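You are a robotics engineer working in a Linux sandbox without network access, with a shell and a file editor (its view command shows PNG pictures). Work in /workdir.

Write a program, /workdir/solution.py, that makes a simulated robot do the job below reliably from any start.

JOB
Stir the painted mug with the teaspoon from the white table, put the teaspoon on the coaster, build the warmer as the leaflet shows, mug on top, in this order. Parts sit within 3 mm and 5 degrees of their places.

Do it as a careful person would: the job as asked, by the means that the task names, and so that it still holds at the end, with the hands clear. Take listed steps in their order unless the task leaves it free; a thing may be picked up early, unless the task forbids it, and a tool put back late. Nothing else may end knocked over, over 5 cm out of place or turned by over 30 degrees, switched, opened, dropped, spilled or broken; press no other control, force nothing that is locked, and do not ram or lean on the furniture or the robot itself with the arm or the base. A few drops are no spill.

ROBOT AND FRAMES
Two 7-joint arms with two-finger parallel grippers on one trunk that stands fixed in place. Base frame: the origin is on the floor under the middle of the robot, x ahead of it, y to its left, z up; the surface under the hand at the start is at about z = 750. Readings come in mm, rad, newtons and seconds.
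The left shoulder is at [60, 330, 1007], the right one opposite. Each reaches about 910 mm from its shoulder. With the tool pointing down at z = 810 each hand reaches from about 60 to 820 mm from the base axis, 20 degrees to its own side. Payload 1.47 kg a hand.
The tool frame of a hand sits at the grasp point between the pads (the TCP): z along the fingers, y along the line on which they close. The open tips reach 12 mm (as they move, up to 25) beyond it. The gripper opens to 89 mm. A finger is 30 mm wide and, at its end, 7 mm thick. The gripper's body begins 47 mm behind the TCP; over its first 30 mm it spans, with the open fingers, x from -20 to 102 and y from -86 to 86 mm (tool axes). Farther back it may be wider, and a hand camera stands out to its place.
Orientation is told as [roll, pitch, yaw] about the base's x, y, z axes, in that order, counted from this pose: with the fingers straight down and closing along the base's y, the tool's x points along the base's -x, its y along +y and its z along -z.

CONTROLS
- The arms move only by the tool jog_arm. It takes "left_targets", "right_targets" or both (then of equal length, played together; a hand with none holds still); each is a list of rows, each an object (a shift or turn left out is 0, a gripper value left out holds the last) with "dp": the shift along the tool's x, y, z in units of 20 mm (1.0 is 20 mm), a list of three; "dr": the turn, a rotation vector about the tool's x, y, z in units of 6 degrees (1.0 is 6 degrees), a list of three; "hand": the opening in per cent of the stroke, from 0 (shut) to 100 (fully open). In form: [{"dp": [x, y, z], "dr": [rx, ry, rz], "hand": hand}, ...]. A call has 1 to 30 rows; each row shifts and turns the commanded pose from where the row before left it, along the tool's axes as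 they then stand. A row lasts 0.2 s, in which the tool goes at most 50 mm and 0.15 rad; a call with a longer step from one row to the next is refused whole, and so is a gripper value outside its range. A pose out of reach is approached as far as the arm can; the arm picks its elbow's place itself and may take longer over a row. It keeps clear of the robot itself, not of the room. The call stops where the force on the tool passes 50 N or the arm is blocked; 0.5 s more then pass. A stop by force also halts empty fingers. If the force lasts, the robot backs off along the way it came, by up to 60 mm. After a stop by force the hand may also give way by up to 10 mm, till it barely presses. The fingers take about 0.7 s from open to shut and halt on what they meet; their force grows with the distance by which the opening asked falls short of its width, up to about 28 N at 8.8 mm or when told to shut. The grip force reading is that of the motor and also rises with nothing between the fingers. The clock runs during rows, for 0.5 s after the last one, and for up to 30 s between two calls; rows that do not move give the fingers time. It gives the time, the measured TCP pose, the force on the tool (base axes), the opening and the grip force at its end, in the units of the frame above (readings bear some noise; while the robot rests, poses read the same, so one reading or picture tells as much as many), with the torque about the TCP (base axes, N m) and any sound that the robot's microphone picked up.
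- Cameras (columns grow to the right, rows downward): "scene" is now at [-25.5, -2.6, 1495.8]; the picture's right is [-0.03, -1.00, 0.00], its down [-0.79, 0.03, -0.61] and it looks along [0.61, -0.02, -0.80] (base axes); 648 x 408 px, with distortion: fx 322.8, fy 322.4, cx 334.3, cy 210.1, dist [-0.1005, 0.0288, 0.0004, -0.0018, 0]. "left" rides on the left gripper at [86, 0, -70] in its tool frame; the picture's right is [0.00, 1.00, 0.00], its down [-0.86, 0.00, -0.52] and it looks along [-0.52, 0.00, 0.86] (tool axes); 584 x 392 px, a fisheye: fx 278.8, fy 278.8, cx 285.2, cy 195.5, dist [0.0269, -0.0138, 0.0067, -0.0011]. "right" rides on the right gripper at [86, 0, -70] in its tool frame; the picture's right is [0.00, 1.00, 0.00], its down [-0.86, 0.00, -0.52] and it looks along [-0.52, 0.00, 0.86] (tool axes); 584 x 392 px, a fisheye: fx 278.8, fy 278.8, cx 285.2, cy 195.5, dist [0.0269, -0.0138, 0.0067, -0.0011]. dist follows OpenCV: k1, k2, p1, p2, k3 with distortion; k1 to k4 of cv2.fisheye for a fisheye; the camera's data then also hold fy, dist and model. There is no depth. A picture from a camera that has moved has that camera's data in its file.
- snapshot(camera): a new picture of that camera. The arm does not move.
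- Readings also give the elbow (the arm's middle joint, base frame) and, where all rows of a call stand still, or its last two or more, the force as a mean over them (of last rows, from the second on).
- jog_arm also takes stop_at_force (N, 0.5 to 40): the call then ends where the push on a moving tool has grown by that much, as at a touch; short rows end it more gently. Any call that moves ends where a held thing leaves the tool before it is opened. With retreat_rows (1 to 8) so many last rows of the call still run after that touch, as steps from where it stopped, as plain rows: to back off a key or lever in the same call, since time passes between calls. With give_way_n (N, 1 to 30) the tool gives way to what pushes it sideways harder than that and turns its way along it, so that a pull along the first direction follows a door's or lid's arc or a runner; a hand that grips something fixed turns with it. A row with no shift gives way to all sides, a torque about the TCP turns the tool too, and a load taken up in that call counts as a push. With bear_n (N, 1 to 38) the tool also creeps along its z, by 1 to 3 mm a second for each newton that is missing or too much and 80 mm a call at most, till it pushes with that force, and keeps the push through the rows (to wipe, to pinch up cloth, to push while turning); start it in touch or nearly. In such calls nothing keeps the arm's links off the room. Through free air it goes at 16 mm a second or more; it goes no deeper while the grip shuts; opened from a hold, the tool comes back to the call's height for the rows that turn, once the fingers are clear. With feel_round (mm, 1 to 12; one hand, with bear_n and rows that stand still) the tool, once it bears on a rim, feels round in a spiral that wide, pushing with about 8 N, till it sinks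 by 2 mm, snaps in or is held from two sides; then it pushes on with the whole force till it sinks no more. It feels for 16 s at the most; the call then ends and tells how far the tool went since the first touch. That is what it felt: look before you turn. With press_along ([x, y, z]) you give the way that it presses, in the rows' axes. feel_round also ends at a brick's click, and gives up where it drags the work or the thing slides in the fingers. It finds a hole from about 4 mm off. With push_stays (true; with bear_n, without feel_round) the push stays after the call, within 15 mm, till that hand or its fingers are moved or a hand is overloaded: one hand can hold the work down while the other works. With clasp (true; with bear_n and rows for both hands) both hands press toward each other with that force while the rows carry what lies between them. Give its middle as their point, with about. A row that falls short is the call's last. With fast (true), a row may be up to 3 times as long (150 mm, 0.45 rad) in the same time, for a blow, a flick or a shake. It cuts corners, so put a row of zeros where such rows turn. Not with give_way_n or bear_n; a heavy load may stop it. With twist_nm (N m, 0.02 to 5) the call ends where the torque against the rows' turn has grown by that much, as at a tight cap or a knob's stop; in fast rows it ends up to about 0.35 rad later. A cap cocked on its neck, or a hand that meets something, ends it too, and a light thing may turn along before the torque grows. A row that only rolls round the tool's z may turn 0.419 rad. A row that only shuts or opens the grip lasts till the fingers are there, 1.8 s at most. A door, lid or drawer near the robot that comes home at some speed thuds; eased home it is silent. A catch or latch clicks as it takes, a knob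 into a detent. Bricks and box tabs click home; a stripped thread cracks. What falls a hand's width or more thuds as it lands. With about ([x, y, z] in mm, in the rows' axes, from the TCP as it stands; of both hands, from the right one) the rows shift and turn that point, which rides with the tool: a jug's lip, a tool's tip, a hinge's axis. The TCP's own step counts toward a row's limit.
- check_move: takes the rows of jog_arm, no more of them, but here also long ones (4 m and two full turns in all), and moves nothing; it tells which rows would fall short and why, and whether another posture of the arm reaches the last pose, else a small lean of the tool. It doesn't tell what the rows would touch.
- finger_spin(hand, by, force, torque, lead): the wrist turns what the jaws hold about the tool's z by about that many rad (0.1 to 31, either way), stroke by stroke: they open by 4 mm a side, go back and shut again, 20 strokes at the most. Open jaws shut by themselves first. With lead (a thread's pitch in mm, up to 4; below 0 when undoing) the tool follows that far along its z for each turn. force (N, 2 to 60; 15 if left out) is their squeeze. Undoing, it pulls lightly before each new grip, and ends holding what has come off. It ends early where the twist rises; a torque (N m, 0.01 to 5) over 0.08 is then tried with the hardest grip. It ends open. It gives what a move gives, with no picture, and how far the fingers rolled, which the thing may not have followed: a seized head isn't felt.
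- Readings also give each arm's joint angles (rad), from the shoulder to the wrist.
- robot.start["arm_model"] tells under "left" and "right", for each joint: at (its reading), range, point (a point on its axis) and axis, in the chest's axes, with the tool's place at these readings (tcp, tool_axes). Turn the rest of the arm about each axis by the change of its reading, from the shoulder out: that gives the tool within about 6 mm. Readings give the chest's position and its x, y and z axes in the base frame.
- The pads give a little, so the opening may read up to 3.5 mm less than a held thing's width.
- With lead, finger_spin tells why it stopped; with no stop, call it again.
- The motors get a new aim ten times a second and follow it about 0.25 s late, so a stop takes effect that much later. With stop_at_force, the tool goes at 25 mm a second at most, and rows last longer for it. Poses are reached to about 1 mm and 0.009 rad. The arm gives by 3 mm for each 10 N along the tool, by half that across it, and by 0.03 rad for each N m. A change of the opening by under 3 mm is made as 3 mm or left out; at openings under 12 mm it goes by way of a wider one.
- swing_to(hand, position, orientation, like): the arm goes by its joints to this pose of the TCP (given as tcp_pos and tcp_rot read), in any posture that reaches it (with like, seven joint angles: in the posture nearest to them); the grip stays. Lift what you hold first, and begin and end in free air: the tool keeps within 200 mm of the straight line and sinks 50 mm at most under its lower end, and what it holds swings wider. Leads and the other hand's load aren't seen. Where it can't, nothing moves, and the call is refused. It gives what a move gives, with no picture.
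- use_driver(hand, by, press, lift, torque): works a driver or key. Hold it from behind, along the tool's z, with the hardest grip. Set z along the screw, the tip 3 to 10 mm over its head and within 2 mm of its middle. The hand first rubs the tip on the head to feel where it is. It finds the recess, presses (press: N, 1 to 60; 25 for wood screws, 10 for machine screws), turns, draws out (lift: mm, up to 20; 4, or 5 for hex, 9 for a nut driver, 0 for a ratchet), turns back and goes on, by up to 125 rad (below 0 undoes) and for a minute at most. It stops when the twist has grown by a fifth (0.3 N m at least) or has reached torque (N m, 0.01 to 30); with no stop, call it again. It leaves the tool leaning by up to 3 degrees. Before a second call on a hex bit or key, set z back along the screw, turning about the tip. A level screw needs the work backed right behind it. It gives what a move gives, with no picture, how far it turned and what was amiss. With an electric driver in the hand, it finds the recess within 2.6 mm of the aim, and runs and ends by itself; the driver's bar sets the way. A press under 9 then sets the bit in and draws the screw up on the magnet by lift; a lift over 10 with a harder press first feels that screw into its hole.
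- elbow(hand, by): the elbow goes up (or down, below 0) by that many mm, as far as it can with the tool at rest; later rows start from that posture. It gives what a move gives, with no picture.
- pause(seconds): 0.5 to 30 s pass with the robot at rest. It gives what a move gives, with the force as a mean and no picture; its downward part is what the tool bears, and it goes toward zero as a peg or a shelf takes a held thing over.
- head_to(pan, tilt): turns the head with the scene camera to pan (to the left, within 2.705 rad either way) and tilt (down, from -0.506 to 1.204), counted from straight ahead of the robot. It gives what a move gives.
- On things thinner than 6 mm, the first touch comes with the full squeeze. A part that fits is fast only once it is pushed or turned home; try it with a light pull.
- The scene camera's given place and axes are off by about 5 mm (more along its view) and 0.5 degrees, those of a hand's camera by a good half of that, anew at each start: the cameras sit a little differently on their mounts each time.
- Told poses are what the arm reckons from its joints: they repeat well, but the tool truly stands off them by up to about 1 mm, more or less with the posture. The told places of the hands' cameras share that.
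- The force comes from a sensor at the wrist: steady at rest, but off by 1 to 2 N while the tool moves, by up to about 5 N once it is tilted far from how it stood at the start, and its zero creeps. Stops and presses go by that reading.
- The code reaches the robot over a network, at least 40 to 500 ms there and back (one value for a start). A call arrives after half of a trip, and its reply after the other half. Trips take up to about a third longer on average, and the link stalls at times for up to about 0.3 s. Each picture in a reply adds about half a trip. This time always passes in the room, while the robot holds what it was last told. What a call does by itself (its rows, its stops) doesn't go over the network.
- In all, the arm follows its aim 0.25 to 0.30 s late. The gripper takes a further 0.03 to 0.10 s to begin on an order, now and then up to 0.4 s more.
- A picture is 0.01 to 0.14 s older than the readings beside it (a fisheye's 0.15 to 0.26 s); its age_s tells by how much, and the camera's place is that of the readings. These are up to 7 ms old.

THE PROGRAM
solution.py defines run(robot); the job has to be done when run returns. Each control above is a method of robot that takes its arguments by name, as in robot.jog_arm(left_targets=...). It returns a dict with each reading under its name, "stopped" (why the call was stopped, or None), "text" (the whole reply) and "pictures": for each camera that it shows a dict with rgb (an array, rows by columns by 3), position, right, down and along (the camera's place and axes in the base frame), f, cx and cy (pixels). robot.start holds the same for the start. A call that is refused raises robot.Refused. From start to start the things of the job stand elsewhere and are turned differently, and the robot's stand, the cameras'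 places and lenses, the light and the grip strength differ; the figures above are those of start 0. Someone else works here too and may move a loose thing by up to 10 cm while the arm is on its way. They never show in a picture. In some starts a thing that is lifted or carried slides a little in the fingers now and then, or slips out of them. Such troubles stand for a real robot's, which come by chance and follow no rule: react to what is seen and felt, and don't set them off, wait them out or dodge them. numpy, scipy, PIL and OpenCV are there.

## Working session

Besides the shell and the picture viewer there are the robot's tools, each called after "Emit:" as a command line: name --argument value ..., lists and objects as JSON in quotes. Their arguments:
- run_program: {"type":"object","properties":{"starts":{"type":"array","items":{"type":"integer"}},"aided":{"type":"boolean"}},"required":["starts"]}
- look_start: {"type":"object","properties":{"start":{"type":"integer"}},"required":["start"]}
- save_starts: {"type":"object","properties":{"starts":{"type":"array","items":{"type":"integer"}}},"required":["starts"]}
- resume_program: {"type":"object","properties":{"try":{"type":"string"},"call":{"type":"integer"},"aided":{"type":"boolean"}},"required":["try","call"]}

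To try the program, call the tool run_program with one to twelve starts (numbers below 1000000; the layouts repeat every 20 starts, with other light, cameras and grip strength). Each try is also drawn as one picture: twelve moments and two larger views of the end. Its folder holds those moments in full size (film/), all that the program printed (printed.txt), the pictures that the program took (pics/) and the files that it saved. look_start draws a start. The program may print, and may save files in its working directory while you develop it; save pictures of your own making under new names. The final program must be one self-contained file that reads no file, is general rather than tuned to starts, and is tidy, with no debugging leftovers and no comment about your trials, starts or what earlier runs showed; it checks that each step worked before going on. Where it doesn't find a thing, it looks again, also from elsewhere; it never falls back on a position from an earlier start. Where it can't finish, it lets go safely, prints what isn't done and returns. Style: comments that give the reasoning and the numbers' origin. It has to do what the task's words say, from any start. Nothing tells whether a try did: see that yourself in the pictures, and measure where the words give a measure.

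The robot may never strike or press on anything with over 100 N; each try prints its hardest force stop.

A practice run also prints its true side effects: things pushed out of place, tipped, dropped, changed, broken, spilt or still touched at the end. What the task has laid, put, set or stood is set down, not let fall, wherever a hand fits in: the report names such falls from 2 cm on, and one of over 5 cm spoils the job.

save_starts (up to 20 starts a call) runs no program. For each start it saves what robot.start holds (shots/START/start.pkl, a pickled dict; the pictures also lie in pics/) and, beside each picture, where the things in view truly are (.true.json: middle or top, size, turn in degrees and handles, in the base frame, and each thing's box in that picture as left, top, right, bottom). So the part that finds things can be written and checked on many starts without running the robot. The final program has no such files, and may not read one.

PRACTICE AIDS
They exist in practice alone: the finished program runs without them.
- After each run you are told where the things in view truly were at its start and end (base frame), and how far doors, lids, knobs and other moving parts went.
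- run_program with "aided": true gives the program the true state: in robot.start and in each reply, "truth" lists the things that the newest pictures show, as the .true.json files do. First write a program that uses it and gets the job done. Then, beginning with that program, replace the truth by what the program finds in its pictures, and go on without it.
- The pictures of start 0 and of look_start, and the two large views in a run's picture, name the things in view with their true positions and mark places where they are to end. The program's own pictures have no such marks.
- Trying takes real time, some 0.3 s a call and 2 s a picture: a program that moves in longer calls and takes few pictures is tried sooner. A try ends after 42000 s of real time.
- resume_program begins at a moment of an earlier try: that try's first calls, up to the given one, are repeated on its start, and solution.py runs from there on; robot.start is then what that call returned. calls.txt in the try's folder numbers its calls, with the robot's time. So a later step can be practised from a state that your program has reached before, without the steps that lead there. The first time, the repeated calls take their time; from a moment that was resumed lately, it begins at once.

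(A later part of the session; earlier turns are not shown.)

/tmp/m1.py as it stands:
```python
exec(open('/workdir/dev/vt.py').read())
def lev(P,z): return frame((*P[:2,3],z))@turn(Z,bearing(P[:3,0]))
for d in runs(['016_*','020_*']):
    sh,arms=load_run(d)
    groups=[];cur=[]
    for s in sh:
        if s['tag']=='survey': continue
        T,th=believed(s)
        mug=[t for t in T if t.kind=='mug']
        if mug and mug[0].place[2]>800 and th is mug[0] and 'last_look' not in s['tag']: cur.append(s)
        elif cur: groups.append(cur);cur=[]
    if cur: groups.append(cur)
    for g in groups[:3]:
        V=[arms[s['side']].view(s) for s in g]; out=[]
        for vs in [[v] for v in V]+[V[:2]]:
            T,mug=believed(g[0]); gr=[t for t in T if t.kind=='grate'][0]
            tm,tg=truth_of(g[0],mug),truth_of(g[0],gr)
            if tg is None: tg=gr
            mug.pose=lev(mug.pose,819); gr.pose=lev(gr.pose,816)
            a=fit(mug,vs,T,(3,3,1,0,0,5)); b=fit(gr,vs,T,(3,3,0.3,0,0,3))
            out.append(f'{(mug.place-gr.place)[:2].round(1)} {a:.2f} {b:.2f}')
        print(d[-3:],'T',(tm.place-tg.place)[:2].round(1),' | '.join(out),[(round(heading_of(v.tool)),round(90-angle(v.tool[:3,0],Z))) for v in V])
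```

```bash
cd /workdir; cp -r src old/src_021; dev/L 021 136 | sed 's/ j \[[^]]*\]//' | grep -B12 -A14 'leg slipped' | cut -c1-210; grep -n '50 N' runs/021_start136/log.txt | cut -c1-250
```

```text
LOC leg first 0.90 best 0.90 share 1.00 [581.8 211.2 758.2] moved 0.3 0.0 err [-0.2 -0.8 0.2] tilt 0/0
 . 221 1004 344.8 l 1 [493.6 213.3 929.2] h 0 t 0 F [0.2 -0.1 0.1] w 25.7 stops so far: 1, the hardest at 50 N
 . 223 1008 346.9 l 7 [581. 211.7 861.7] h 0 t 0 F [0.1 0.2 -0.1] w 25.1 stops so far: 1, the hardest at 50 N
 . 224 snap 42 ['last_look', 8, 'take', 'place']
LOC leg first 0.66 best 0.66 share 0.72 [581.8 211.2 758.2] moved 0.1 0.0 err [-0.2 -0.8 0.2] tilt 0/0
 . 225 1012 348.2 l 2 [581. 211. 857.4] h 0 t 0 F [0.3 -0.1 0.3] w 25.1 stops so far: 1, the hardest at 50 N
 . 226 1013 349.2 l 2 [582.2 211.3 857.7] h 0 t 0 F [0.1 0. 0.1] w 25.1 stops so far: 1, the hardest at 50 N
 . 227 1015 350.2 l 2 [582.2 211.8 857.8] h 0 t 0 F [0.1 0.3 0.] w 25.1 stops so far: 1, the hardest at 50 N
 . 228 1018 352.9 l 10 [581.7 210.5 812.1] h 0 t 0 F [0. -0.3 0.] w 25.1 stops so far: 1, the hardest at 50 N
 . 229 1020 353.9 l 1 [581.8 210.6 812.3] h 0 t 0 F [0.1 0.3 0.3] w 11.9 stops so far: 1, the hardest at 50 N
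 . 230 1023 355.5 l 5 [581.6 210.3 834.1] h 0 t 0 F [0.1 -0.2 -0.6] w 11.9 stops so far: 1, the hardest at 50 N
 . 232 1030 359.0 l 14 [538.1 -15.5 859.1] h 28 t 0 F [0.2 0. -0.1] w 0.0 stops so far: 1, the hardest at 50 N @11 the held thing left the tool
PRINT the leg slipped out of the fingers; trying again
 . 233 1031 360.0 l 1 [538.5 -15.3 859.4] h 28 t 0 F [0.3 -0.1 0.1] w 14.0 stops so far: 1, the hardest at 50 N
 . 234 1034 361.9 l 6 [538.5 -15.5 918.8] h 28 t 0 F [0.2 -0.1 -0.2] w 14.0 stops so far: 1, the hardest at 50 N
 . 235 1036 363.3 l 1 [538.5 -15.5 918.8] h 28 t 0 F [0.1 0. 0.] w 88.8 stops so far: 1, the hardest at 50 N
 . 237 1040 365.3 l 5 [506. -33.5 908.6] h 28 t 0 F [0.1 0. 0.1] w 88.8 stops so far: 1, the hardest at 50 N
 . 238 snap 43 ['inspect', 8, 'take', 'place']
 . 240 1046 368.9 l 12 [415.2 -130.3 941.7] h 43 t 48 F [-0.1 0. -0.1] w 88.8 stops so far: 1, the hardest at 50 N
 . 241 snap 44 ['inspect', 8, 'take', 'place']
 . 243 1055 374.6 l 22 [533.9 -17.5 1015.1] h -47 t 0 F [0. -0.2 0.1] w 88.8 stops so far: 1, the hardest at 50 N
 . 244 snap 45 ['inspect', 8, 'take', 'place']
LOC leg first 0.04 best 0.54 share 1.00 [523.9 25.4 755.8] moved 39.0 164.8 err [-1.1 1. 0.3] tilt 89/90
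PLAN tipped leg base left 47 47
 . 246 1069 381.3 l 21 [438.4 -64.1 827.1] h 46 t 36 F [0.1 0.1 0.1] w 88.8 stops so far: 1, the hardest at 50 N
 . 247 snap 46 ['inspect', 8, 'take', 'place']
 . 249 1076 386.1 l 18 [473.7 18.6 867.4] h -29 t 0 F [0.1 0.1 0.2] w 88.8 stops so far: 1, the hardest at 50 N
83:   . 75 632 122.6 r 5 [ 601.4 -293.3  783.6] h 105 t -12 F [ 0.1 -0.7  0.8] w 8.1 j [  43   34  -38  113   13   39 -105] stops so far: 1, the hardest at 50 N stopped in row 5 (right hand): the force on the tool passed its limit at 50 N (the readin
84:   . 76 635 123.6 r 1 [ 601.1 -293.2  783.8] h 105 t -12 F [0.3 0.1 1.2] w 21.6 j [  43   34  -38  113   13   39 -105] stops so far: 1, the hardest at 50 N
85:   . 77 637 124.9 r 3 [ 600.9 -293.   813.8] h 105 t -12 F [0.5 0.  0. ] w 21.6 j [  44   31  -39  112   10   42 -104] stops so far: 1, the hardest at 50 N
86:   . 78 638 126.3 r 1 [ 601.  -293.2  813.8] h 105 t -12 F [ 0.1 -0.1 -0.4] w 88.8 j [  44   31  -39  112   10   42 -104] stops so far: 1, the hardest at 50 N
88:   . 80 641 128.6 r 6 [ 616.  -351.   874.5] h 105 t 0 F [ 0.   0.1 -0.2] w 88.8 j [  29   26  -36  104   18   56 -119] stops so far: 1, the hardest at 50 N
93:   . 83 651 134.2 r 20 [ 400.3 -638.9 1080.8] h -20 t 0 F [ 0.1 -0.4 -0.5] w 88.8 j [ 24  -9 -61 103  -8  81 -16] stops so far: 1, the hardest at 50 N
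94:   . 85 658 139.7 l 24 [564.4  93.8 873.3] h 90 t 24 F [-0.2  0.1  0.1] w 88.8 j [ 17  34  21  88 -32  77 138] stops so far: 1, the hardest at 50 N
97:   . 87 664 141.2 l 1 [564.3  94.  873.4] h 90 t 24 F [0.  0.  0.1] w 52.1 j [ 17  34  21  88 -32  77 138] stops so far: 1, the hardest at 50 N
98:   . 89 667 143.5 l 8 [562.9 170.1 819.5] h 90 t 23 F [-0.1  0.2  0. ] w 52.1 j [  8  31  20 102 -33  65 135] stops so far: 1, the hardest at 50 N
101:   . 91 671 144.9 l 3 [563.6 168.1 814.5] h 90 t 28 F [-0.1 -0.1  0.1] w 52.1 j [ 12  34  18  99 -37  69 138] stops so far: 1, the hardest at 50 N
102:   . 92 672 145.9 l 2 [562.5 168.  814.9] h 90 t 28 F [0.  0.1 0.1] w 52.1 j [ 12  33  18  99 -37  69 138] stops so far: 1, the hardest at 50 N
103:   . 93 674 147.0 l 2 [563.3 169.3 813.6] h 90 t 28 F [ 0.  -0.2  0.1] w 52.1 j [ 12  33  18 100 -37  68 139] stops so far: 1, the hardest at 50 N
104:   . 94 676 148.6 l 5 [562.5 168.4 794.5] h 90 t 28 F [-0.2  0.2  0.2] w 52.1 j [ 13  35  17 100 -37  67 140] stops so far: 1, the hardest at 50 N
105:   . 95 679 150.2 l 1 [563.3 168.5 794.4] h 90 t 28 F [0.  0.3 0. ] w 37.5 j [ 13  35  17 100 -38  67 139] stops so far: 1, the hardest at 50 N
106:   . 96 682 151.8 l 5 [562.9 168.  816.7] h 90 t 28 F [ 0.  -0.1 -0.5] w 37.5 j [ 13  33  18  99 -36  69 138] stops so far: 1, the hardest at 50 N
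107:   . 98 696 159.3 l 30 [595.5 -20.8 863.7] h -87 t 24 F [ 0.  -0.2 -0.3] w 37.5 j [-21  54  64  96 -36  46 -39] stops so far: 1, the hardest at 50 N
108:   . 99 699 160.3 l 2 [595.6 -21.5 857.2] h -87 t 24 F [ 0.  -0.1 -0.1] w 37.5 j [-21  54  63  96 -36  45 -39] stops so far: 1, the hardest at 50 N
112:   . 102 704 162.7 l 7 [598.9 -99.6 828.7] h -87 t 24 F [-0.2 -0.1 -0.3] w 37.5 j [ -6  61  58  84 -39  45 -35] stops so far: 1, the hardest at 50 N
117:   . 104 708 164.7 l 6 [599.  -99.  806.9] h -87 t 25 F [-0.1 -0.2 -0.3] w 37.5 j [ -6  63  57  84 -39  43 -36] stops so far: 1, the hardest at 50 N
118:   . 105 710 165.8 l 2 [598.9 -99.8 806.5] h -87 t 26 F [ 0.  -0.2 -0.3] w 37.5 j [ -7  63  58  84 -39  42 -36] stops so far: 1, the hardest at 50 N
119:   . 106 712 167.6 l 6 [ 598.9 -100.2  798.3] h -87 t 26 F [ 0.  -0.1 -0.2] w 37.5 j [ -7  64  57  84 -40  41 -36] stops so far: 1, the hardest at 50 N
120:   . 107 714 168.7 l 1 [ 598.8 -100.   798.2] h -87 t 26 F [ 0.1  0.1 -0.3] w 51.3 j [ -6  64  57  84 -40  41 -36] stops so far: 1, the hardest at 50 N
121:   . 108 716 169.7 l 2 [598.7 -99.6 818.1] h -87 t 26 F [-0.2  0.  -0.4] w 51.3 j [ -7  62  58  84 -38  43 -36] stops so far: 1, the hardest at 50 N
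122:   . 109 716 170.7 l 1 [598.7 -99.5 818.2] h -87 t 26 F [-0.1  0.1 -0.3] w 88.8 j [ -7  62  58  84 -38  43 -36] stops so far: 1, the hardest at 50 N
124:   . 111 719 172.9 l 6 [595.1 -25.1 864.1] h -87 t 24 F [ 0.  -0.2 -0.2] w 88.8 j [-21  54  64  96 -37  46 -38] stops so far: 1, the hardest at 50 N
126:   . 114 725 178.9 l 24 [ 507.2 -105.1  847. ] h 3 t 36 F [-0.2  0.  -0.3] w 88.8 j [ 26  31  29 106 -70  45 104] stops so far: 1, the hardest at 50 N
131:   . 117 733 184.4 l 20 [541.4 159.3 930.7] h 90 t 0 F [ 0.  -0.1 -0.2] w 88.8 j [ -5  11  26 111  -6  59 114] stops so far: 1, the hardest at 50 N
135:   . 119 737 186.4 l 1 [541.5 159.2 930.7] h 90 t 0 F [ 0.   0.  -0.1] w 24.8 j [ -5  11  26 111  -6  59 114] stops so far: 1, the hardest at 50 N
136:   . 121 739 188.5 l 7 [540.3 243.  866.5] h 89 t 24 F [0.1 0.  0.1] w 24.8 j [  1  17  20 114 -32  63 128] stops so far: 1, the hardest at 50 N
139:   . 123 744 189.8 l 2 [540.5 244.  862.3] h 89 t 24 F [0.1 0.  0.2] w 24.8 j [  1  17  20 114 -32  62 128] stops so far: 1, the hardest at 50 N
140:   . 124 746 190.8 l 2 [541.4 244.  862.6] h 89 t 24 F [0.2 0.1 0.2] w 24.8 j [  1  17  19 114 -33  62 129] stops so far: 1, the hardest at 50 N
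141:   . 125 748 193.6 l 11 [541.8 243.6 813.1] h 89 t 24 F [ 0.1 -0.1  0.2] w 24.8 j [  0  23  20 116 -37  57 133] stops so far: 1, the hardest at 50 N
142:   . 126 750 194.6 l 1 [541.6 243.8 813.1] h 89 t 24 F [-0.3  0.   0. ] w 11.9 j [  0  23  20 116 -37  57 133] stops so far: 1, the hardest at 50 N
143:   . 127 753 196.2 l 5 [541.5 243.7 835.1] h 89 t 24 F [ 0.2  0.1 -0.5] w 11.9 j [  0  21  21 115 -36  59 131] stops so far: 1, the hardest at 50 N
144:   . 129 766 203.8 l 30 [582.9 -45.7 879.9] h -72 t 12 F [ 0.  -0.1 -0.4] w 11.9 j [ -4  43  50  90 -31  53 -21] stops so far: 1, the hardest at 50 N
145:   . 130 768 204.8 l 2 [583.1 -45.9 868.1] h -72 t 12 F [ 0.2 -0.1 -0.6] w 11.9 j [ -4  44  49  90 -31  52 -20] stops so far: 1, the hardest at 50 N
149:   . 133 775 207.5 l 8 [ 642.6 -137.   846.4] h -57 t 24 F [-0.2  0.  -0.8] w 11.9 j [ 11  56  40  73 -34  40  -4] stops so far: 1, the hardest at 50 N
154:   . 135 780 209.7 l 6 [ 642.6 -137.   824.6] h -57 t 24 F [ 0.  -0.2 -0.8] w 11.9 j [ 11  58  39  74 -35  37  -4] stops so far: 1, the hardest at 50 N
155:   . 136 785 213.1 l 14 [ 642.6 -137.1  808.9] h -57 t 24 F [-1.6  1.   3.7] w 11.9 j [ 12  59  38  74 -35  36  -4] stops so far: 1, the hardest at 50 N
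156:   . 137 787 214.6 l 1 [ 642.5 -137.   808.8] h -57 t 24 F [-0.1 -0.1 -0.2] w 25.7 j [ 12  59  38  74 -35  36  -4] stops so far: 1, the hardest at 50 N
157:   . 138 791 216.4 l 6 [ 642.8 -136.6  864.6] h -57 t 24 F [ 0.1 -0.1 -0.3] w 25.7 j [ 10  54  40  73 -32  41  -5] stops so far: 1, the hardest at 50 N
158:   . 139 792 217.9 l 1 [ 642.7 -136.6  864.8] h -57 t 24 F [ 0.  -0.2 -0.2] w 88.8 j [ 10  54  40  73 -32  41  -5] stops so far: 1, the hardest at 50 N
160:   . 141 796 220.3 l 7 [ 603.8 -102.3  907.1] h -42 t 12 F [ 0.1 -0.1 -0.2] w 88.8 j [ 14  45  36  74 -29  58  10] stops so far: 1, the hardest at 50 N
162:   . 144 801 224.2 l 14 [637.6   7.  820.4] h -87 t 48 F [ 0.  -0.2 -0.1] w 88.8 j [-33  73  68  98 -30  31 -61] stops so far: 1, the hardest at 50 N
167:   . 147 811 231.3 l 28 [ 401.3  641.  1078.8] h 20 t 0 F [ 0.1  0.  -0.2] w 88.8 j [-134   20  105  101  -19   85   -7] stops so far: 1, the hardest at 50 N
168:   . 148 817 234.8 l swing_to [ 399.7  640.1 1080.1] h 20 t 0 F [0.2 0.  0. ] w 88.8 j [-23  -4 -19 102  -1  81 -22] stops so far: 1, the hardest at 50 N
169:   . 150 824 241.5 r 30 [464.6 171.  926.5] h 29 t 0 F [ 0.7  0.  -0.7] w 88.8 j [55 37 -5 71  3 72 21] stops so far: 1, the hardest at 50 N
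170:   . 151 826 242.3 r 1 [464.7 170.5 926.8] h 29 t 0 F [ 0.5 -0.2 -0.5] w 88.8 j [55 37 -5 71  3 72 20] stops so far: 1, the hardest at 50 N
174:   . 153 829 244.0 r 1 [464.7 170.5 926.9] h 29 t 0 F [ 0.6 -0.2 -0.2] w 24.8 j [55 37 -5 71  3 72 20] stops so far: 1, the hardest at 50 N
175:   . 155 833 246.6 r 9 [538.5 211.6 865. ] h 15 t 24 F [ 0.7 -0.2 -0.2] w 24.8 j [ 63  44 -15  79  -6  39  43] stops so far: 1, the hardest at 50 N
178:   . 157 838 247.8 r 2 [539.7 211.3 861.1] h 15 t 24 F [ 0.7 -0.3 -0.7] w 24.8 j [ 63  44 -15  79  -6  38  43] stops so far: 1, the hardest at 50 N
179:   . 158 839 248.8 r 2 [538.6 210.3 862.6] h 15 t 24 F [ 0.7  0.  -0.3] w 24.8 j [ 63  44 -15  80  -7  38  43] stops so far: 1, the hardest at 50 N
180:   . 159 840 249.8 r 2 [539.6 211.5 861.2] h 15 t 23 F [ 0.6  0.  -0.6] w 24.8 j [ 62  45 -15  78  -6  40  42] stops so far: 1, the hardest at 50 N
181:   . 160 843 252.6 r 11 [539.2 211.3 813. ] h 14 t 24 F [ 0.8  0.  -0.4] w 24.8 j [ 63  49 -15  80  -7  34  45] stops so far: 1, the hardest at 50 N
182:   . 161 846 253.9 r 1 [539.  211.3 812.7] h 14 t 24 F [ 0.8 -0.9 -0.4] w 11.9 j [ 62  49 -15  80  -6  34  45] stops so far: 1, the hardest at 50 N
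183:   . 162 849 255.5 r 5 [539.3 211.9 835.2] h 14 t 24 F [ 0.8 -0.3 -1.2] w 11.9 j [ 63  47 -15  80  -7  36  44] stops so far: 1, the hardest at 50 N
184:   . 164 857 260.2 r 16 [610.9  -7.7 849.6] h -42 t 12 F [ 1.   0.  -0.9] w 11.6 j [ 54  40 -27  86   7  54  72] stops so far: 1, the hardest at 50 N
188:   . 167 863 262.5 r 6 [638.1 -51.5 847. ] h -43 t 24 F [ 0.6  0.1 -1.1] w 11.6 j [ 59  41 -34  91  -2  46  77] stops so far: 1, the hardest at 50 N
193:   . 169 867 264.7 r 6 [638.4 -49.3 825.1] h -42 t 24 F [ 0.9 -0.1 -0.9] w 11.6 j [ 58  44 -33  91  -2  45  77] stops so far: 1, the hardest at 50 N
194:   . 170 868 265.7 r 2 [638.5 -51.5 825.1] h -41 t 24 F [ 0.9  0.1 -1.1] w 11.6 j [ 58  43 -33  92  -2  44  77] stops so far: 1, the hardest at 50 N
195:   . 171 870 266.7 r 2 [638.9 -50.5 824.1] h -42 t 24 F [ 0.8  0.2 -1. ] w 11.6 j [ 58  43 -33  91  -2  45  77] stops so far: 1, the hardest at 50 N
196:   . 172 876 269.9 r 13 [639.  -50.5 809.6] h -42 t 24 F [-1.7 -0.9  4.4] w 11.9 j [ 58  45 -32  91  -2  43  78] stops so far: 1, the hardest at 50 N
197:   . 173 879 271.4 r 4 [639.1 -50.5 809.6] h -42 t 24 F [-1.5 -1.   4.2] w 11.9 j [ 58  45 -32  91  -2  43  78] stops so far: 1, the hardest at 50 N
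198:   . 174 882 272.7 r elbow [639.2 -50.4 809.5] h -42 t 24 F [-1.8 -1.6  3.7] w 11.6 j [ 38  40  -8  90 -25  47  92] stops so far: 1, the hardest at 50 N
199:   . 175 885 274.7 r 5 [639.2 -50.4 809.5] h -42 t 24 F [ 0.7 -0.4 -0.6] w 11.6 j [ 38  40  -8  91 -26  46  91] stops so far: 1, the hardest at 50 N stopped in row 5 (right hand): touch
200:   . 176 888 275.8 r 1 [638.  -50.7 809.5] h -42 t 24 F [ 0.6 -0.2 -0.4] w 25.7 j [ 38  40  -8  91 -26  46  92] stops so far: 1, the hardest at 50 N
201:   . 177 890 277.6 r 6 [638.6 -50.1 869.4] h -42 t 24 F [ 0.7 -0.1 -0.4] w 25.7 j [ 38  35  -8  89 -24  52  88] stops so far: 1, the hardest at 50 N
202:   . 178 892 279.0 r 1 [638.4 -49.9 869.3] h -42 t 24 F [ 0.6  0.  -0.5] w 88.8 j [ 38  35  -8  89 -24  52  88] stops so far: 1, the hardest at 50 N
204:   . 180 895 281.4 r 7 [577.6   5.8 922.7] h -42 t 0 F [ 0.8 -0.1 -0.4] w 88.8 j [31 31  3 82 -2 67 76] stops so far: 1, the hardest at 50 N
206:   . 183 901 285.0 r 12 [511.3  14.2 819.1] h -27 t 48 F [ 0.7  0.  -0.6] w 88.8 j [ 63  29 -13 113 -63  47 127] stops so far: 1, the hardest at 50 N
211:   . 186 912 291.9 r 27 [ 401.6 -640.2 1080.5] h -20 t 0 F [ 0.6  0.  -0.1] w 88.8 j [ 54 -33 -74 100 -32  90   3] stops so far: 1, the hardest at 50 N
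212:   . 187 915 294.2 r swing_to [ 400.  -639.9 1079.9] h -20 t 0 F [ 0.9 -0.3 -0.4] w 88.8 j [-22  -4 -19 102  -1  81 -22] stops so far: 1, the hardest at 50 N
213:   . 189 921 299.2 l 21 [580.7 161.4 929.2] h 90 t 0 F [ 0.2  0.2 -0.1] w 88.8 j [  6  17  14 102  -5  61 111] stops so far: 1, the hardest at 50 N
217:   . 191 925 301.0 l 1 [580.6 161.6 929.3] h 90 t 0 F [0.1 0.  0. ] w 24.8 j [  6  17  14 102  -5  61 111] stops so far: 1, the hardest at 50 N
218:   . 193 927 303.1 l 7 [579.4 245.6 865.4] h 89 t 12 F [ 0.3 -0.1 -0.1] w 24.8 j [  6  19   8 109 -17  55 114] stops so far: 1, the hardest at 50 N
221:   . 195 931 304.6 l 3 [581.2 246.1 860. ] h 89 t 12 F [ 0.1 -0.1  0.3] w 24.8 j [  6  20   8 109 -18  55 114] stops so far: 1, the hardest at 50 N
222:   . 196 934 307.4 l 11 [581.4 246.7 812.8] h 89 t 12 F [0.  0.  0.3] w 24.8 j [  7  25   7 111 -19  49 116] stops so far: 1, the hardest at 50 N
223:   . 197 936 308.4 l 1 [581.4 246.8 812.6] h 89 t 12 F [0.3 0.1 0.1] w 11.9 j [  7  25   7 111 -19  48 115] stops so far: 1, the hardest at 50 N
224:   . 198 939 310.0 l 5 [581.2 247.  835.1] h 89 t 12 F [-0.2 -0.1 -0.5] w 11.9 j [  7  22   7 111 -18  51 114] stops so far: 1, the hardest at 50 N
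225:   . 200 952 317.1 l 28 [ 511.5 -118.   850.7] h -42 t 12 F [ 0.1 -0.2 -0.8] w 11.9 j [ 17  36  34  97 -29  43  21] stops so far: 1, the hardest at 50 N
229:   . 203 960 319.5 l 6 [ 557.3 -141.3  846.2] h -42 t 12 F [ 0.  -0.3 -0.7] w 11.9 j [ 21  45  31  82 -29  48  17] stops so far: 1, the hardest at 50 N
< truncated lines 110-115 >
... 20  44  33  80 -29  52  17] stops so far: 1, the hardest at 50 N
240:   . 211 982 331.1 l 1 [ 558.2 -142.   870.2] h -42 t 12 F [ 0.1 -0.1 -0.2] w 88.3 j [ 20  44  33  80 -29  52  17] stops so far: 1, the hardest at 50 N
242:   . 213 985 333.5 l 7 [496.  -84.9 924.2] h -42 t 0 F [ 0.3  0.  -0.1] w 88.3 j [ 15  33  37  86 -21  68  14] stops so far: 1, the hardest at 50 N
244:   . 216 992 337.9 l 16 [ 413.6 -150.3  820.8] h 3 t 48 F [ 0.1 -0.4 -0.2] w 88.3 j [ 56  31  11 110 -78  51 127] stops so far: 1, the hardest at 50 N
249:   . 219 1000 342.6 l 16 [493.6 213.2 929.1] h 0 t 0 F [0.3 0.1 0.1] w 88.3 j [ 17  -1  -1 125   0  56  15] stops so far: 1, the hardest at 50 N
253:   . 221 1004 344.8 l 1 [493.6 213.3 929.2] h 0 t 0 F [ 0.2 -0.1  0.1] w 25.7 j [ 17  -1  -1 125   0  56  15] stops so far: 1, the hardest at 50 N
254:   . 223 1008 346.9 l 7 [581.  211.7 861.7] h 0 t 0 F [ 0.1  0.2 -0.1] w 25.1 j [ 15  19  -2 111   1  50  12] stops so far: 1, the hardest at 50 N
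257:   . 225 1012 348.2 l 2 [581.  211.  857.4] h 0 t 0 F [ 0.3 -0.1  0.3] w 25.1 j [ 15  19  -2 111   1  50  12] stops so far: 1, the hardest at 50 N
258:   . 226 1013 349.2 l 2 [582.2 211.3 857.7] h 0 t 0 F [0.1 0.  0.1] w 25.1 j [ 15  19  -2 111   1  50  12] stops so far: 1, the hardest at 50 N
259:   . 227 1015 350.2 l 2 [582.2 211.8 857.8] h 0 t 0 F [0.1 0.3 0. ] w 25.1 j [ 15  20  -2 110   1  50  12] stops so far: 1, the hardest at 50 N
260:   . 228 1018 352.9 l 10 [581.7 210.5 812.1] h 0 t 0 F [ 0.  -0.3  0. ] w 25.1 j [ 14  24  -2 113   1  43  12] stops so far: 1, the hardest at 50 N
261:   . 229 1020 353.9 l 1 [581.8 210.6 812.3] h 0 t 0 F [0.1 0.3 0.3] w 11.9 j [ 14  24  -2 113   1  43  12] stops so far: 1, the hardest at 50 N
262:   . 230 1023 355.5 l 5 [581.6 210.3 834.1] h 0 t 0 F [ 0.1 -0.2 -0.6] w 11.9 j [ 14  22  -2 112   1  46  12] stops so far: 1, the hardest at 50 N
263:   . 232 1030 359.0 l 14 [538.1 -15.5 859.1] h 28 t 0 F [ 0.2  0.  -0.1] w 0.0 j [36 29  0 96  0 55 64] stops so far: 1, the hardest at 50 N stopped in row 11 (left hand): the held thing left the tool
265:   . 233 1031 360.0 l 1 [538.5 -15.3 859.4] h 28 t 0 F [ 0.3 -0.1  0.1] w 14.0 j [36 29  0 96  0 55 64] stops so far: 1, the hardest at 50 N
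266:   . 234 1034 361.9 l 6 [538.5 -15.5 918.8] h 28 t 0 F [ 0.2 -0.1 -0.2] w 14.0 j [36 25  0 91  0 63 64] stops so far: 1, the hardest at 50 N
267:   . 235 1036 363.3 l 1 [538.5 -15.5 918.8] h 28 t 0 F [0.1 0.  0. ] w 88.8 j [36 25  0 91  0 63 64] stops so far: 1, the hardest at 50 N
268:   . 237 1040 365.3 l 5 [506.  -33.5 908.6] h 28 t 0 F [0.1 0.  0.1] w 88.8 j [38 23  1 96 -1 61 68] stops so far: 1, the hardest at 50 N
270:   . 240 1046 368.9 l 12 [ 415.2 -130.3  941.7] h 43 t 48 F [-0.1  0.  -0.1] w 88.8 j [ 73  36  -6  80 -41  87 122] stops so far: 1, the hardest at 50 N
272:   . 243 1055 374.6 l 22 [ 533.9  -17.5 1015.1] h -47 t 0 F [ 0.  -0.2  0.1] w 88.8 j [ 35  23   2  79  -1  78 -10] stops so far: 1, the hardest at 50 N
276:   . 246 1069 381.3 l 21 [438.4 -64.1 827.1] h 46 t 36 F [0.1 0.1 0.1] w 88.8 j [ 70  32 -13 102 -33  61 124] stops so far: 1, the hardest at 50 N
278:   . 249 1076 386.1 l 18 [473.7  18.6 867.4] h -29 t 0 F [0.1 0.1 0.2] w 88.8 j [ 33  16   4 114  -1  50   9] stops so far: 1, the hardest at 50 N
280:   . 252 1085 391.1 l 19 [501.2   1.2 973.1] h 91 t 0 F [0.2 0.1 0. ] w 88.8 j [ 44  15  -8  97   2  68 127] stops so far: 1, the hardest at 50 N
283:   . 254 1089 392.5 l 1 [501.2   1.3 973.1] h 91 t 0 F [0.3 0.1 0. ] w 27.5 j [ 44  15  -8  97   2  68 127] stops so far: 1, the hardest at 50 N
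284:   . 256 1094 396.6 l 17 [485.9 -15.5 797.4] h 44 t 47 F [-0.1  0.2  0.3] w 27.5 j [ 66  36 -13 104 -47  59 131] stops so far: 1, the hardest at 50 N
287:   . 258 1097 397.9 l 2 [485.6 -14.5 795.5] h 44 t 47 F [ 0.1 -0.1  0.3] w 27.5 j [ 66  36 -13 104 -47  59 131] stops so far: 1, the hardest at 50 N
288:   . 259 1099 398.9 l 2 [485.9 -15.3 794.2] h 44 t 47 F [-0.1 -0.1  0.3] w 27.5 j [ 66  37 -13 105 -47  59 131] stops so far: 1, the hardest at 50 N
289:   . 260 1100 399.9 l 2 [485.8 -14.4 794.3] h 44 t 47 F [0.1 0.1 0.3] w 27.5 j [ 66  36 -13 105 -47  58 131] stops so far: 1, the hardest at 50 N
290:   . 261 1102 401.2 l 3 [485.5 -15.5 783.4] h 44 t 47 F [-0.1 -0.2  0.1] w 27.5 j [ 65  38 -12 104 -47  58 131] stops so far: 1, the hardest at 50 N
291:   . 262 1104 403.3 l 9 [485.4 -15.7 778.8] h 44 t 47 F [0.  0.  0.7] w 27.5 j [ 65  39 -12 104 -47  58 132] stops so far: 1, the hardest at 50 N stopped in row 8 (left hand): touch
292:   . 263 1105 404.1 l 1 [485.5 -15.6 778.8] h 44 t 47 F [-0.1 -0.2  0.4] w 27.5 j [ 65  39 -12 104 -47  58 132] stops so far: 1, the hardest at 50 N
293:   . 264 1107 405.2 l 1 [485.5 -15.7 778.8] h 44 t 47 F [ 0.3 -0.1  0.5] w 11.9 j [ 65  39 -12 104 -47  58 132] stops so far: 1, the hardest at 50 N
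294:   . 265 1109 406.8 l 5 [485.5 -15.  800.7] h 44 t 47 F [-0.1  0.  -0.6] w 11.9 j [ 66  36 -12 105 -47  59 130] stops so far: 1, the hardest at 50 N
295:   . 267 1118 411.3 l 15 [503.2 -95.4 903.6] h 78 t 0 F [-0.1  0.2 -0.5] w 11.9 j [ 45  31  -1  84   1  65 121] stops so far: 1, the hardest at 50 N
299:   . 270 1125 414.7 l 12 [554.3 -35.4 848.7] h 93 t -42 F [ 0.  -0.1 -0.6] w 11.9 j [ 14  28  17 110  56  34  74] stops so far: 1, the hardest at 50 N
304:   . 272 1130 416.8 l 6 [552.4 -36.1 827.1] h 93 t -41 F [ 0.1 -0.1 -0.5] w 11.9 j [ 14  30  17 110  58  32  71] stops so far: 1, the hardest at 50 N
305:   . 273 1132 417.8 l 2 [553.3 -36.  827.9] h 93 t -41 F [ 0.2 -0.3 -0.6] w 11.9 j [ 14  30  17 110  58  32  71] stops so far: 1, the hardest at 50 N
306:   . 274 1134 418.9 l 2 [553.1 -34.8 827.6] h 93 t -41 F [ 0.   0.  -0.5] w 11.9 j [ 14  30  17 110  57  32  72] stops so far: 1, the hardest at 50 N
307:   . 275 1137 420.9 l 14 [553.8 -36.  824.2] h 92 t -41 F [ 0.  -0.8  0.2] w 11.9 j [ 14  31  17 110  58  31  71] stops so far: 1, the hardest at 50 N stopped in row 7 (left hand): touch
308:   . 276 1139 422.1 l 3 [553.5 -34.8 829. ] h 93 t -41 F [ 0.1  0.  -1. ] w 11.9 j [ 14  30  17 110  58  32  72] stops so far: 1, the hardest at 50 N
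313:   . 278 1142 423.5 l 2 [552.9 -37.1 827.8] h 93 t -43 F [ 0.1 -0.1 -0.5] w 11.9 j [ 13  30  18 110  60  31  69] stops so far: 1, the hardest at 50 N
314:   . 279 1143 424.5 l 2 [553.3 -36.7 826.5] h 93 t -43 F [-0.2  0.  -0.7] w 11.9 j [ 13  31  18 110  60  31  69] stops so far: 1, the hardest at 50 N
315:   . 280 1145 425.5 l 2 [553.  -35.8 827.4] h 93 t -43 F [ 0.   0.1 -0.6] w 11.9 j [ 13  30  19 111  61  31  69] stops so far: 1, the hardest at 50 N
316:   . 281 1150 428.9 l 14 [553.3 -36.8 810.5] h 93 t -43 F [-1.8  1.5  5.5] w 11.9 j [ 12  33  19 110  62  30  67] stops so far: 1, the hardest at 50 N
317:   . 282 1153 430.4 l 1 [553.3 -36.7 810.4] h 93 t -43 F [0.4 0.  0.2] w 25.7 j [ 12  33  19 110  62  30  67] stops so far: 1, the hardest at 50 N
318:   . 283 1155 432.0 l 5 [553.3 -37.6 857. ] h 93 t -43 F [ 0.1  0.  -0.2] w 25.7 j [ 13  27  18 111  58  34  73] stops so far: 1, the hardest at 50 N
319:   . 284 1157 433.8 l 1 [552.9 -37.5 857.2] h 93 t -43 F [ 0.3 -0.3 -0.1] w 88.8 j [ 13  27  17 111  58  34  74] stops so far: 1, the hardest at 50 N
321:   . 286 1162 437.9 l 15 [ 496.5 -120.7  924.4] h 48 t 0 F [0.2 0.4 0.2] w 88.8 j [42 33  5 78 -3 69 95] stops so far: 1, the hardest at 50 N
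323:   . 289 1170 444.5 l 27 [612.5   6.  924.3] h 228 t 0 F [0.1 0.1 0.1] w 88.8 j [ 10  40  32  72 -21  73 -91] stops so far: 1, the hardest at 50 N
328:   . 292 1179 451.1 l 26 [ 401.5  639.5 1080.8] h 20 t 0 F [-0.1  0.4  0.1] w 88.8 j [-38  -3  -4 102   0  82 -22] stops so far: 1, the hardest at 50 N
329:   . 294 1188 457.9 r 30 [608.2 168.4 858.9] h 30 t 24 F [ 0.9 -0.3 -0.2] w 88.8 j [ 31  47  17  77 -29  37  31] stops so far: 1, the hardest at 50 N
330:   . 295 1189 458.9 r 2 [607.7 168.7 858.8] h 30 t 24 F [ 1.   0.  -0.3] w 88.8 j [ 31  47  17  77 -29  36  31] stops so far: 1, the hardest at 50 N
334:   . 297 1193 460.8 r 1 [607.7 168.7 859. ] h 30 t 24 F [ 0.9  0.2 -0.3] w 17.6 j [ 31  46  17  77 -29  37  31] stops so far: 1, the hardest at 50 N
335:   . 299 1195 463.4 r 9 [669.6 154.2 823.8] h 0 t 36 F [ 0.8  0.2 -0.3] w 17.6 j [ 45  57  -4  65 -36  36  69] stops so far: 1, the hardest at 50 N
338:   . 301 1198 464.9 r 3 [671.9 151.7 818.7] h 0 t 36 F [ 1.   0.3 -0.3] w 17.6 j [ 45  57  -4  65 -36  35  69] stops so far: 1, the hardest at 50 N
339:   . 302 1200 465.9 r 2 [671.9 151.8 819. ] h 0 t 36 F [ 1.   0.1 -0.3] w 17.6 j [ 45  57  -4  65 -36  35  69] stops so far: 1, the hardest at 50 N
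340:   . 303 1201 466.9 r 2 [671.9 152.9 817.9] h 0 t 36 F [ 0.7  0.2 -0.3] w 17.6 j [ 45  58  -4  65 -36  35  69] stops so far: 1, the hardest at 50 N
341:   . 304 1203 468.7 r 5 [671.8 151.9 799.3] h 0 t 36 F [ 0.9  0.2 -0.1] w 17.6 j [ 45  59  -5  65 -36  34  71] stops so far: 1, the hardest at 50 N
342:   . 305 1205 469.9 r 1 [671.8 151.8 799.1] h 0 t 36 F [ 0.6  0.  -0.4] w 3.2 j [ 45  59  -5  65 -36  34  71] stops so far: 1, the hardest at 50 N
343:   . 306 1208 471.6 r 5 [671.2 151.6 821. ] h 0 t 36 F [ 1.  -0.1 -1.6] w 3.2 j [ 45  57  -5  65 -36  36  69] stops so far: 1, the hardest at 50 N
344:   . 308 1218 476.8 r 19 [592.3 -79.6 922.5] h -73 t 0 F [ 1.2  0.1 -1. ] w 2.7 j [27 25 -2 91  1 64 97] stops so far: 1, the hardest at 50 N
348:   . 311 1226 480.3 r 11 [547.  -96.2 882.5] h -87 t 36 F [ 0.7  0.5 -1.7] w 3.2 j [ 46  34 -10  87 -24  81 132] stops so far: 1, the hardest at 50 N
352:   . 313 1231 482.5 r 6 [547.4 -96.3 859. ] h -87 t 36 F [ 0.9  0.3 -1.5] w 3.2 j [ 45  36 -10  88 -24  79 133] stops so far: 1, the hardest at 50 N
353:   . 314 1234 483.7 r 2 [548.4 -96.3 860.3] h -87 t 36 F [ 1.   0.4 -1.6] w 3.2 j [ 45  37 -10  87 -23  80 132] stops so far: 1, the hardest at 50 N
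354:   . 315 1236 484.7 r 2 [548.3 -96.6 859.7] h -87 t 36 F [ 0.7  0.7 -1.3] w 3.2 j [ 45  36 -10  87 -24  79 132] stops so far: 1, the hardest at 50 N
355:   . 316 1242 487.4 r 10 [548.4 -96.6 849.2] h -87 t 36 F [0.5 0.  0. ] w 2.7 j [ 45  37 -10  88 -24  78 133] stops so far: 1, the hardest at 50 N stopped in row 10 (right hand): touch
356:   . 317 1244 488.5 r 1 [548.2 -96.7 849.1] h -87 t 36 F [ 0.6  0.  -0.4] w 16.7 j [ 45  37 -10  88 -24  78 133] stops so far: 1, the hardest at 50 N
357:   . 318 1246 489.7 r 3 [547.2 -97.3 879.8] h -87 t 36 F [ 0.8  0.6 -0.2] w 16.7 j [ 46  35 -11  87 -24  81 131] stops so far: 1, the hardest at 50 N
358:   . 319 1248 491.1 r 1 [547.2 -97.3 879.6] h -87 t 36 F [ 0.7  0.3 -0.3] w 88.3 j [ 46  35 -11  87 -24  81 131] stops so far: 1, the hardest at 50 N
360:   . 321 1252 493.6 r 7 [578.9 -26.6 906.7] h -72 t 24 F [ 0.8  0.2 -0.4] w 88.3 j [ 43  35  -6  79 -20  75 117] stops so far: 1, the hardest at 50 N
362:   . 324 1259 497.9 r 15 [442.  -63.4 961.2] h -12 t 48 F [ 1.   0.2 -0.4] w 88.3 j [ 51 -11  -2 141 -67  46 109] stops so far: 1, the hardest at 50 N
367:   . 327 1269 503.8 r 23 [ 399.2 -640.  1080.7] h -20 t 0 F [ 0.9  0.1 -0.2] w 88.3 j [ 56 -39 -72 100 -36  93   6] stops so far: 1, the hardest at 50 N
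368:   . 328 1272 506.2 r swing_to [ 400.5 -640.1 1079.7] h -20 t 0 F [ 0.8  0.1 -0.1] w 88.3 j [-22  -4 -20 103  -1  81 -21] stops so far: 1, the hardest at 50 N
369:   . 330 1278 510.4 l 17 [502.5 279.  945.9] h 65 t 24 F [0.1 0.1 0.1] w 88.8 j [-35  -9  50 130 -21  53  92] stops so far: 1, the hardest at 50 N
370:   . 331 1281 511.8 l 4 [502.5 279.2 945.9] h 65 t 24 F [0.1 0.2 0.2] w 88.8 j [-35  -9  50 130 -21  53  92] stops so far: 1, the hardest at 50 N
371:   . 332 1282 512.7 l elbow [502.5 279.2 945.9] h 65 t 24 F [0.1 0.2 0.2] w 88.8 j [-35  -9  50 130 -21  53  92] stops so far: 1, the hardest at 50 N
372:   . 333 1283 513.7 l 2 [501.5 281.3 942.4] h 66 t 24 F [0.2 0.1 0.4] w 88.8 j [-35  -9  50 131 -21  53  93] stops so far: 1, the hardest at 50 N
375:   . 335 1288 515.2 l 1 [501.5 281.3 942.4] h 66 t 24 F [0.  0.1 0.3] w 88.8 j [-35  -9  50 131 -21  53  93] stops so far: 1, the hardest at 50 N
376:   . 337 1291 517.4 l 7 [531.  348.9 878.4] h 64 t 24 F [0.1 0.1 0.3] w 88.8 j [-39   5  45 132 -39  43  98] stops so far: 1, the hardest at 50 N
379:   . 339 1295 518.6 l 2 [531.9 349.1 875.3] h 65 t 24 F [0.1 0.1 0.3] w 88.8 j [-39   5  45 132 -40  43  99] stops so far: 1, the hardest at 50 N
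380:   . 340 1296 519.6 l 2 [531.  348.1 875.7] h 64 t 25 F [0.1 0.2 0.2] w 88.8 j [-39   5  45 132 -41  43 100] stops so far: 1, the hardest at 50 N
381:   . 341 1298 520.6 l 2 [531.7 349.1 875.4] h 65 t 24 F [0.2 0.1 0.4] w 88.8 j [-39   5  45 132 -40  43  99] stops so far: 1, the hardest at 50 N
382:   . 342 1301 523.3 l 10 [531.6 349.4 830.7] h 65 t 24 F [0.2 0.1 0.4] w 88.8 j [-36  13  41 132 -51  41 108] stops so far: 1, the hardest at 50 N
383:   . 343 1304 525.0 l 1 [531.9 349.2 830.7] h 64 t 24 F [-1.1  0.1  1.7] w 81.3 j [-36  13  41 132 -51  41 108] stops so far: 1, the hardest at 50 N
384:   . 344 1309 526.8 l 5 [531.6 349.  852.7] h 64 t 24 F [ 0.5 -0.1 -6. ] w 81.3 j [-37   9  43 132 -45  42 104] stops so far: 1, the hardest at 50 N
385:   . 346 1593 533.9 l 30 [479.4  30.  957.9] h -23 t 24 F [ 0.7  0.4 -6.1] w 81.3 j [ -8  -6  45 132  -3  29  17] stops so far: 1, the hardest at 50 N
386:   . 347 1706 537.1 l 13 [459.3 -95.9 991.9] h -57 t 24 F [ 0.1  0.2 -5.9] w 81.3 j [ -1   8  48 115  -3  36  -9] stops so far: 1, the hardest at 50 N
391:   . 350 1812 542.1 l 19 [601.8 -98.  922.8] h -58 t 24 F [ 0.   0.1 -6.1] w 81.3 j [  6  36  38  90 -20  38 -10] stops so far: 1, the hardest at 50 N
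396:   . 352 1818 544.3 l 6 [ 601.3 -100.   902.7] h -58 t 24 F [ 0.3  0.  -5.9] w 81.3 j [  7  38  37  92 -21  35  -9] stops so far: 1, the hardest at 50 N
397:   . 353 1821 545.3 l 2 [601.  -98.4 902. ] h -58 t 24 F [ 0.1  0.1 -5.8] w 81.3 j [  7  37  37  92 -21  34  -9] stops so far: 1, the hardest at 50 N
398:   . 354 1823 546.4 l 2 [601.1 -99.3 901.6] h -57 t 24 F [ 0.3  0.2 -5.9] w 81.3 j [  7  38  37  92 -21  35  -9] stops so far: 1, the hardest at 50 N
399:   . 355 1828 548.2 l 4 [600.9 -99.5 899.8] h -58 t 24 F [ 0.6 -0.2 -4.2] w 81.3 j [  7  38  37  92 -21  35  -9] stops so far: 1, the hardest at 50 N stopped in row 4 (left hand): touch
400:   . 356 1830 549.2 l 1 [601.1 -99.4 900.1] h -58 t 24 F [0.2 0.2 0. ] w 88.8 j [  7  38  37  92 -21  35  -9] stops so far: 1, the hardest at 50 N
401:   . 357 1833 551.0 l 6 [600.5 -99.5 960. ] h -58 t 24 F [ 0.1 -0.1  0. ] w 88.8 j [  6  34  39  88 -18  43 -11] stops so far: 1, the hardest at 50 N
402:   . 358 1834 551.9 l 1 [600.7 -99.4 960. ] h -57 t 24 F [ 0.   0.  -0.1] w 88.8 j [  6  34  39  88 -18  43 -11] stops so far: 1, the hardest at 50 N
404:   . 360 1838 554.3 l 7 [ 560.7  -34.8 1010.1] h -57 t 24 F [ 0.   0.4 -0.1] w 88.8 j [ -9  17  47 103  -5  43 -20] stops so far: 1, the hardest at 50 N
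409:   . 363 1846 560.8 l 27 [ 400.7  640.5 1079.7] h 20 t 0 F [ 0.3 -0.1  0.2] w 88.8 j [-50  -4   7 102   1  81 -23] stops so far: 1, the hardest at 50 N
```

```bash
cd /workdir && sed -i "s/runs(\['016_\*','020_\*'\])/runs([sys.argv[1]])/" /tmp/m1.py && python3 /tmp/m1.py '021_*' | sed 's/  */ /g' | cut -d'|' -f1; for s in 127 135; do dev/M 021 $s | awk '/PUT grate/{p=1} p' | grep -v '^ *[0-9]* [lr] ' | cut -c1-150 | head -26; done
```

```text
127 T [ 0.5 -3.9] [-0.1 -2.7] 0.89 0.91 
127 T [-1.2 -1.8] [-1.6 -0.9] 0.90 0.94 
128 T [0.5 1.7] [1.7 0.2] 0.90 0.90 
129 T [-0.1 -0.2] [ 0.7 -0.8] 0.90 0.85 
130 T [-1.6 -0.3] [-0.9 0.7] 0.84 0.93 
131 T [-0.5 1.7] [-0.3 1. ] 0.90 0.94 
132 T [ 0.5 -0.7] [-0.4 -0.5] 0.87 0.95 
133 T [1.1 3. ] [0.4 0.8] 0.88 0.91 
134 T [-0.6 1.9] [-0.4 1.5] 0.87 0.90 
135 T [1.5 0. ] [1. 0.4] 0.86 0.93 
135 T [-0.2 1.1] [-1.1 1.5] 0.87 0.95 
135 T [-0.5 0. ] [-0.8 0.6] 0.87 0.95 
136 T [1.4 1.5] [ 0.7 -0. ] 0.85 0.93 
137 T [-0.9 1.5] [-0.2 -0.3] 0.85 0.96 
138 T [0.6 1.5] [-0.2 0.9] 0.93 0.83 
PUT grate 1
MISS base 0.02 share 0.00 [651. -209.4 749.6] moved 0.0 0.0 err [-1. 0.6 -0.4] tilt 0/0 dyaw -0.1
LOC grate 0.88 share 0.90 [652. -208.7 816.2] moved 1.4 0.4 err [0. 0.2 0.2] tilt 0/0 dyaw 0.2
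PLAN mug grate right 149 0
LOC mug 0.85 share 1.00 [610.5 -30.3 750.3] moved 1.3 2.2 err [0. -0.2 0.8] tilt 0/0 dyaw -2.2
LOC mug 0.83 share 1.00 [610.3 -30. 750.8] moved 0.6 2.5 err [-0.7 -0.6 1.3] tilt 0/0 dyaw 0.3
grip mug 0.66 0.65 [-0. 0. -0.] 0.0 err [0.3 -0.1 2.3] tilt 0/0 dyaw -0.4
LOC base 0.96 share 0.28 [653.1 -211.7 749.6] moved 3.0 0.2 err [1.1 -1.7 -0.4] tilt 0/0 dyaw 0.1
LOC grate 0.75 share 0.89 [652.3 -209.8 815.6] moved 1.1 0.0 err [0.3 -0.8 -0.4] tilt 0/0 dyaw 0.3
grip mug 0.67 0.67 [0. 0. 0.] 0.0 err [-0. 0.5 2.3] tilt 0/0 dyaw 0.5
LOC grate 0.93 share 0.31 [652.1 -209.9 815.6] moved 0.2 0.0 err [0.1 -0.9 -0.4] tilt 0/0 dyaw 0.2
aim 0.65 [1.5 -1.2 -0.3] 0.8
PUT mug 1
MISS base 0.17 share 0.00 [651. -209.4 749.6] moved 0.0 0.0 err [-1. 0.6 -0.4] tilt 0/0 dyaw -0.1
LOC grate 0.91 share 0.36 [651.5 -209.9 815.6] moved 0.7 0.1 err [-0.5 -0.9 -0.4] tilt 0/0 dyaw 0.3
LOC mug 0.89 share 1.00 [651.4 -212.7 818.9] moved 2.5 0.2 err [-1.3 0.2 0.4] tilt 0/0 dyaw 0.5
PRINT the mug does not sit right; trying again
PLAN mug grate right 115 0
MISS base 0.17 share 0.00 [651. -209.4 749.6] moved 0.0 0.0 err [-1. 0.6 -0.4] tilt 0/0 dyaw -0.1
LOC grate 0.91 share 0.37 [651.5 -210. 815.6] moved 0.1 0.0 err [-0.5 -1. -0.4] tilt 0/0 dyaw 0.3
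LOC mug 0.88 share 1.00 [651.3 -212.7 819.] moved 0.1 0.0 err [-1.3 0.1 0.5] tilt 0/0 dyaw 0.5
LOC mug 0.78 share 1.00 [651.7 -212.6 819.6] moved 0.7 0.7 err [-0.8 0.3 1.1] tilt 0/0 dyaw -0.2
grip mug 0.65 0.64 [-0. -0. 0.] 0.0 err [0.2 0.2 1.7] tilt 0/0 dyaw 0.6
LOC base 0.99 share 0.13 [652.1 -209.6 749.6] moved 1.1 0.4 err [0.1 0.4 -0.4] tilt 0/0 dyaw 0.3
LOC grate 0.75 share 0.82 [651.1 -209.8 815.6] moved 0.4 0.3 err [0.1 0.2 -0.4] tilt 0/0 dyaw 0.0
grip mug 0.64 0.59 [0. 0. 0.] 0.0 err [0.5 -0. 1.9] tilt 0/0 dyaw 0.4
PUT grate 1
LOC base 0.99 share 0.18 [647. -45.2 751.9] moved 1.0 0.0 err [1. -0.2 1.9] tilt 0/0 dyaw -0.1
LOC grate 0.84 share 0.89 [647.2 -44.3 817.6] moved 1.1 0.3 err [0.2 -0.3 1.6] tilt 0/0 dyaw -0.3
PLAN mug grate right -45 12
LOC mug 0.87 share 1.00 [428.9 -140.1 750.1] moved 1.5 0.7 err [-0.4 -0.7 0.5] tilt 0/0 dyaw 0.0
LOC mug 0.88 share 1.00 [429.2 -140.3 749.6] moved 0.6 0.2 err [-0.1 -1. 0.] tilt 0/0 dyaw -0.2
grip mug 0.68 0.65 [0. -0. -0.] 0.0 err [-0.3 0.4 0.] tilt 0/0 dyaw 0.5
LOC base 0.97 share 0.16 [646.6 -46.3 751.8] moved 1.7 0.1 err [0.6 -1.3 1.8] tilt 0/0 dyaw -0.3
LOC grate 0.88 share 0.91 [646.7 -44.2 817.8] moved 0.5 0.2 err [-0.3 -0.2 1.8] tilt 0/0 dyaw -0.0
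grip mug 0.68 0.64 [0. -0. 0.] 0.0 err [-0.1 0.9 0.3] tilt 0/0 dyaw -0.0
LOC grate 0.95 share 0.36 [647.8 -44. 817.8] moved 1.1 0.1 err [0.8 -0. 1.8] tilt 0/0 dyaw 0.0
aim 0.68 [-1.2 -0.1 0.2] 0.4
PUT mug 1
MISS base 0.00 share 0.00 [646.2 -44.6 751.8] moved 0.0 0.0 err [0.2 0.4 1.8] tilt 0/0 dyaw -0.2
LOC grate 0.85 share 0.30 [647.2 -45.2 817.8] moved 1.1 0.0 err [0.2 -1.2 1.8] tilt 0/0 dyaw -0.1
LOC mug 0.84 share 1.00 [648.3 -44.7 819.1] moved 2.4 0.3 err [-0.4 -0.8 0.6] tilt 0/0 dyaw 0.7
PRINT the mug does not sit right; trying again
PLAN mug grate right 60 12
MISS base 0.00 share 0.00 [646.2 -44.6 751.8] moved 0.0 0.0 err [0.2 0.4 1.8] tilt 0/0 dyaw -0.2
LOC grate 0.89 share 0.28 [647.3 -45. 817.8] moved 0.3 0.0 err [0.3 -1. 1.8] tilt 0/0 dyaw -0.1
LOC mug 0.87 share 1.00 [648.3 -44.4 818.5] moved 0.6 0.0 err [-0.4 -0.5 -0.] tilt 0/0 dyaw 0.7
LOC mug 0.86 share 1.00 [648.2 -44.2 818.4] moved 0.3 0.3 err [-0.4 -0.3 -0.1] tilt 0/0 dyaw 0.4
grip mug 0.70 0.67 [-0. 0. 0.] 0.0 err [-1.2 0.4 0.6] tilt 0/0 dyaw 0.4
LOC base 0.96 share 0.16 [646.7 -46.4 751.8] moved 1.9 0.3 err [0.7 -1.4 1.8] tilt 0/0 dyaw 0.2
LOC grate 0.86 share 0.91 [646.6 -44.5 817.8] moved 0.8 0.0 err [-0.4 -0.5 1.8] tilt 0/0 dyaw -0.1
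grip mug 0.70 0.64 [-0. -0. 0.] 0.0 err [-1.2 0.3 0.2] tilt 0/0 dyaw 0.4
```

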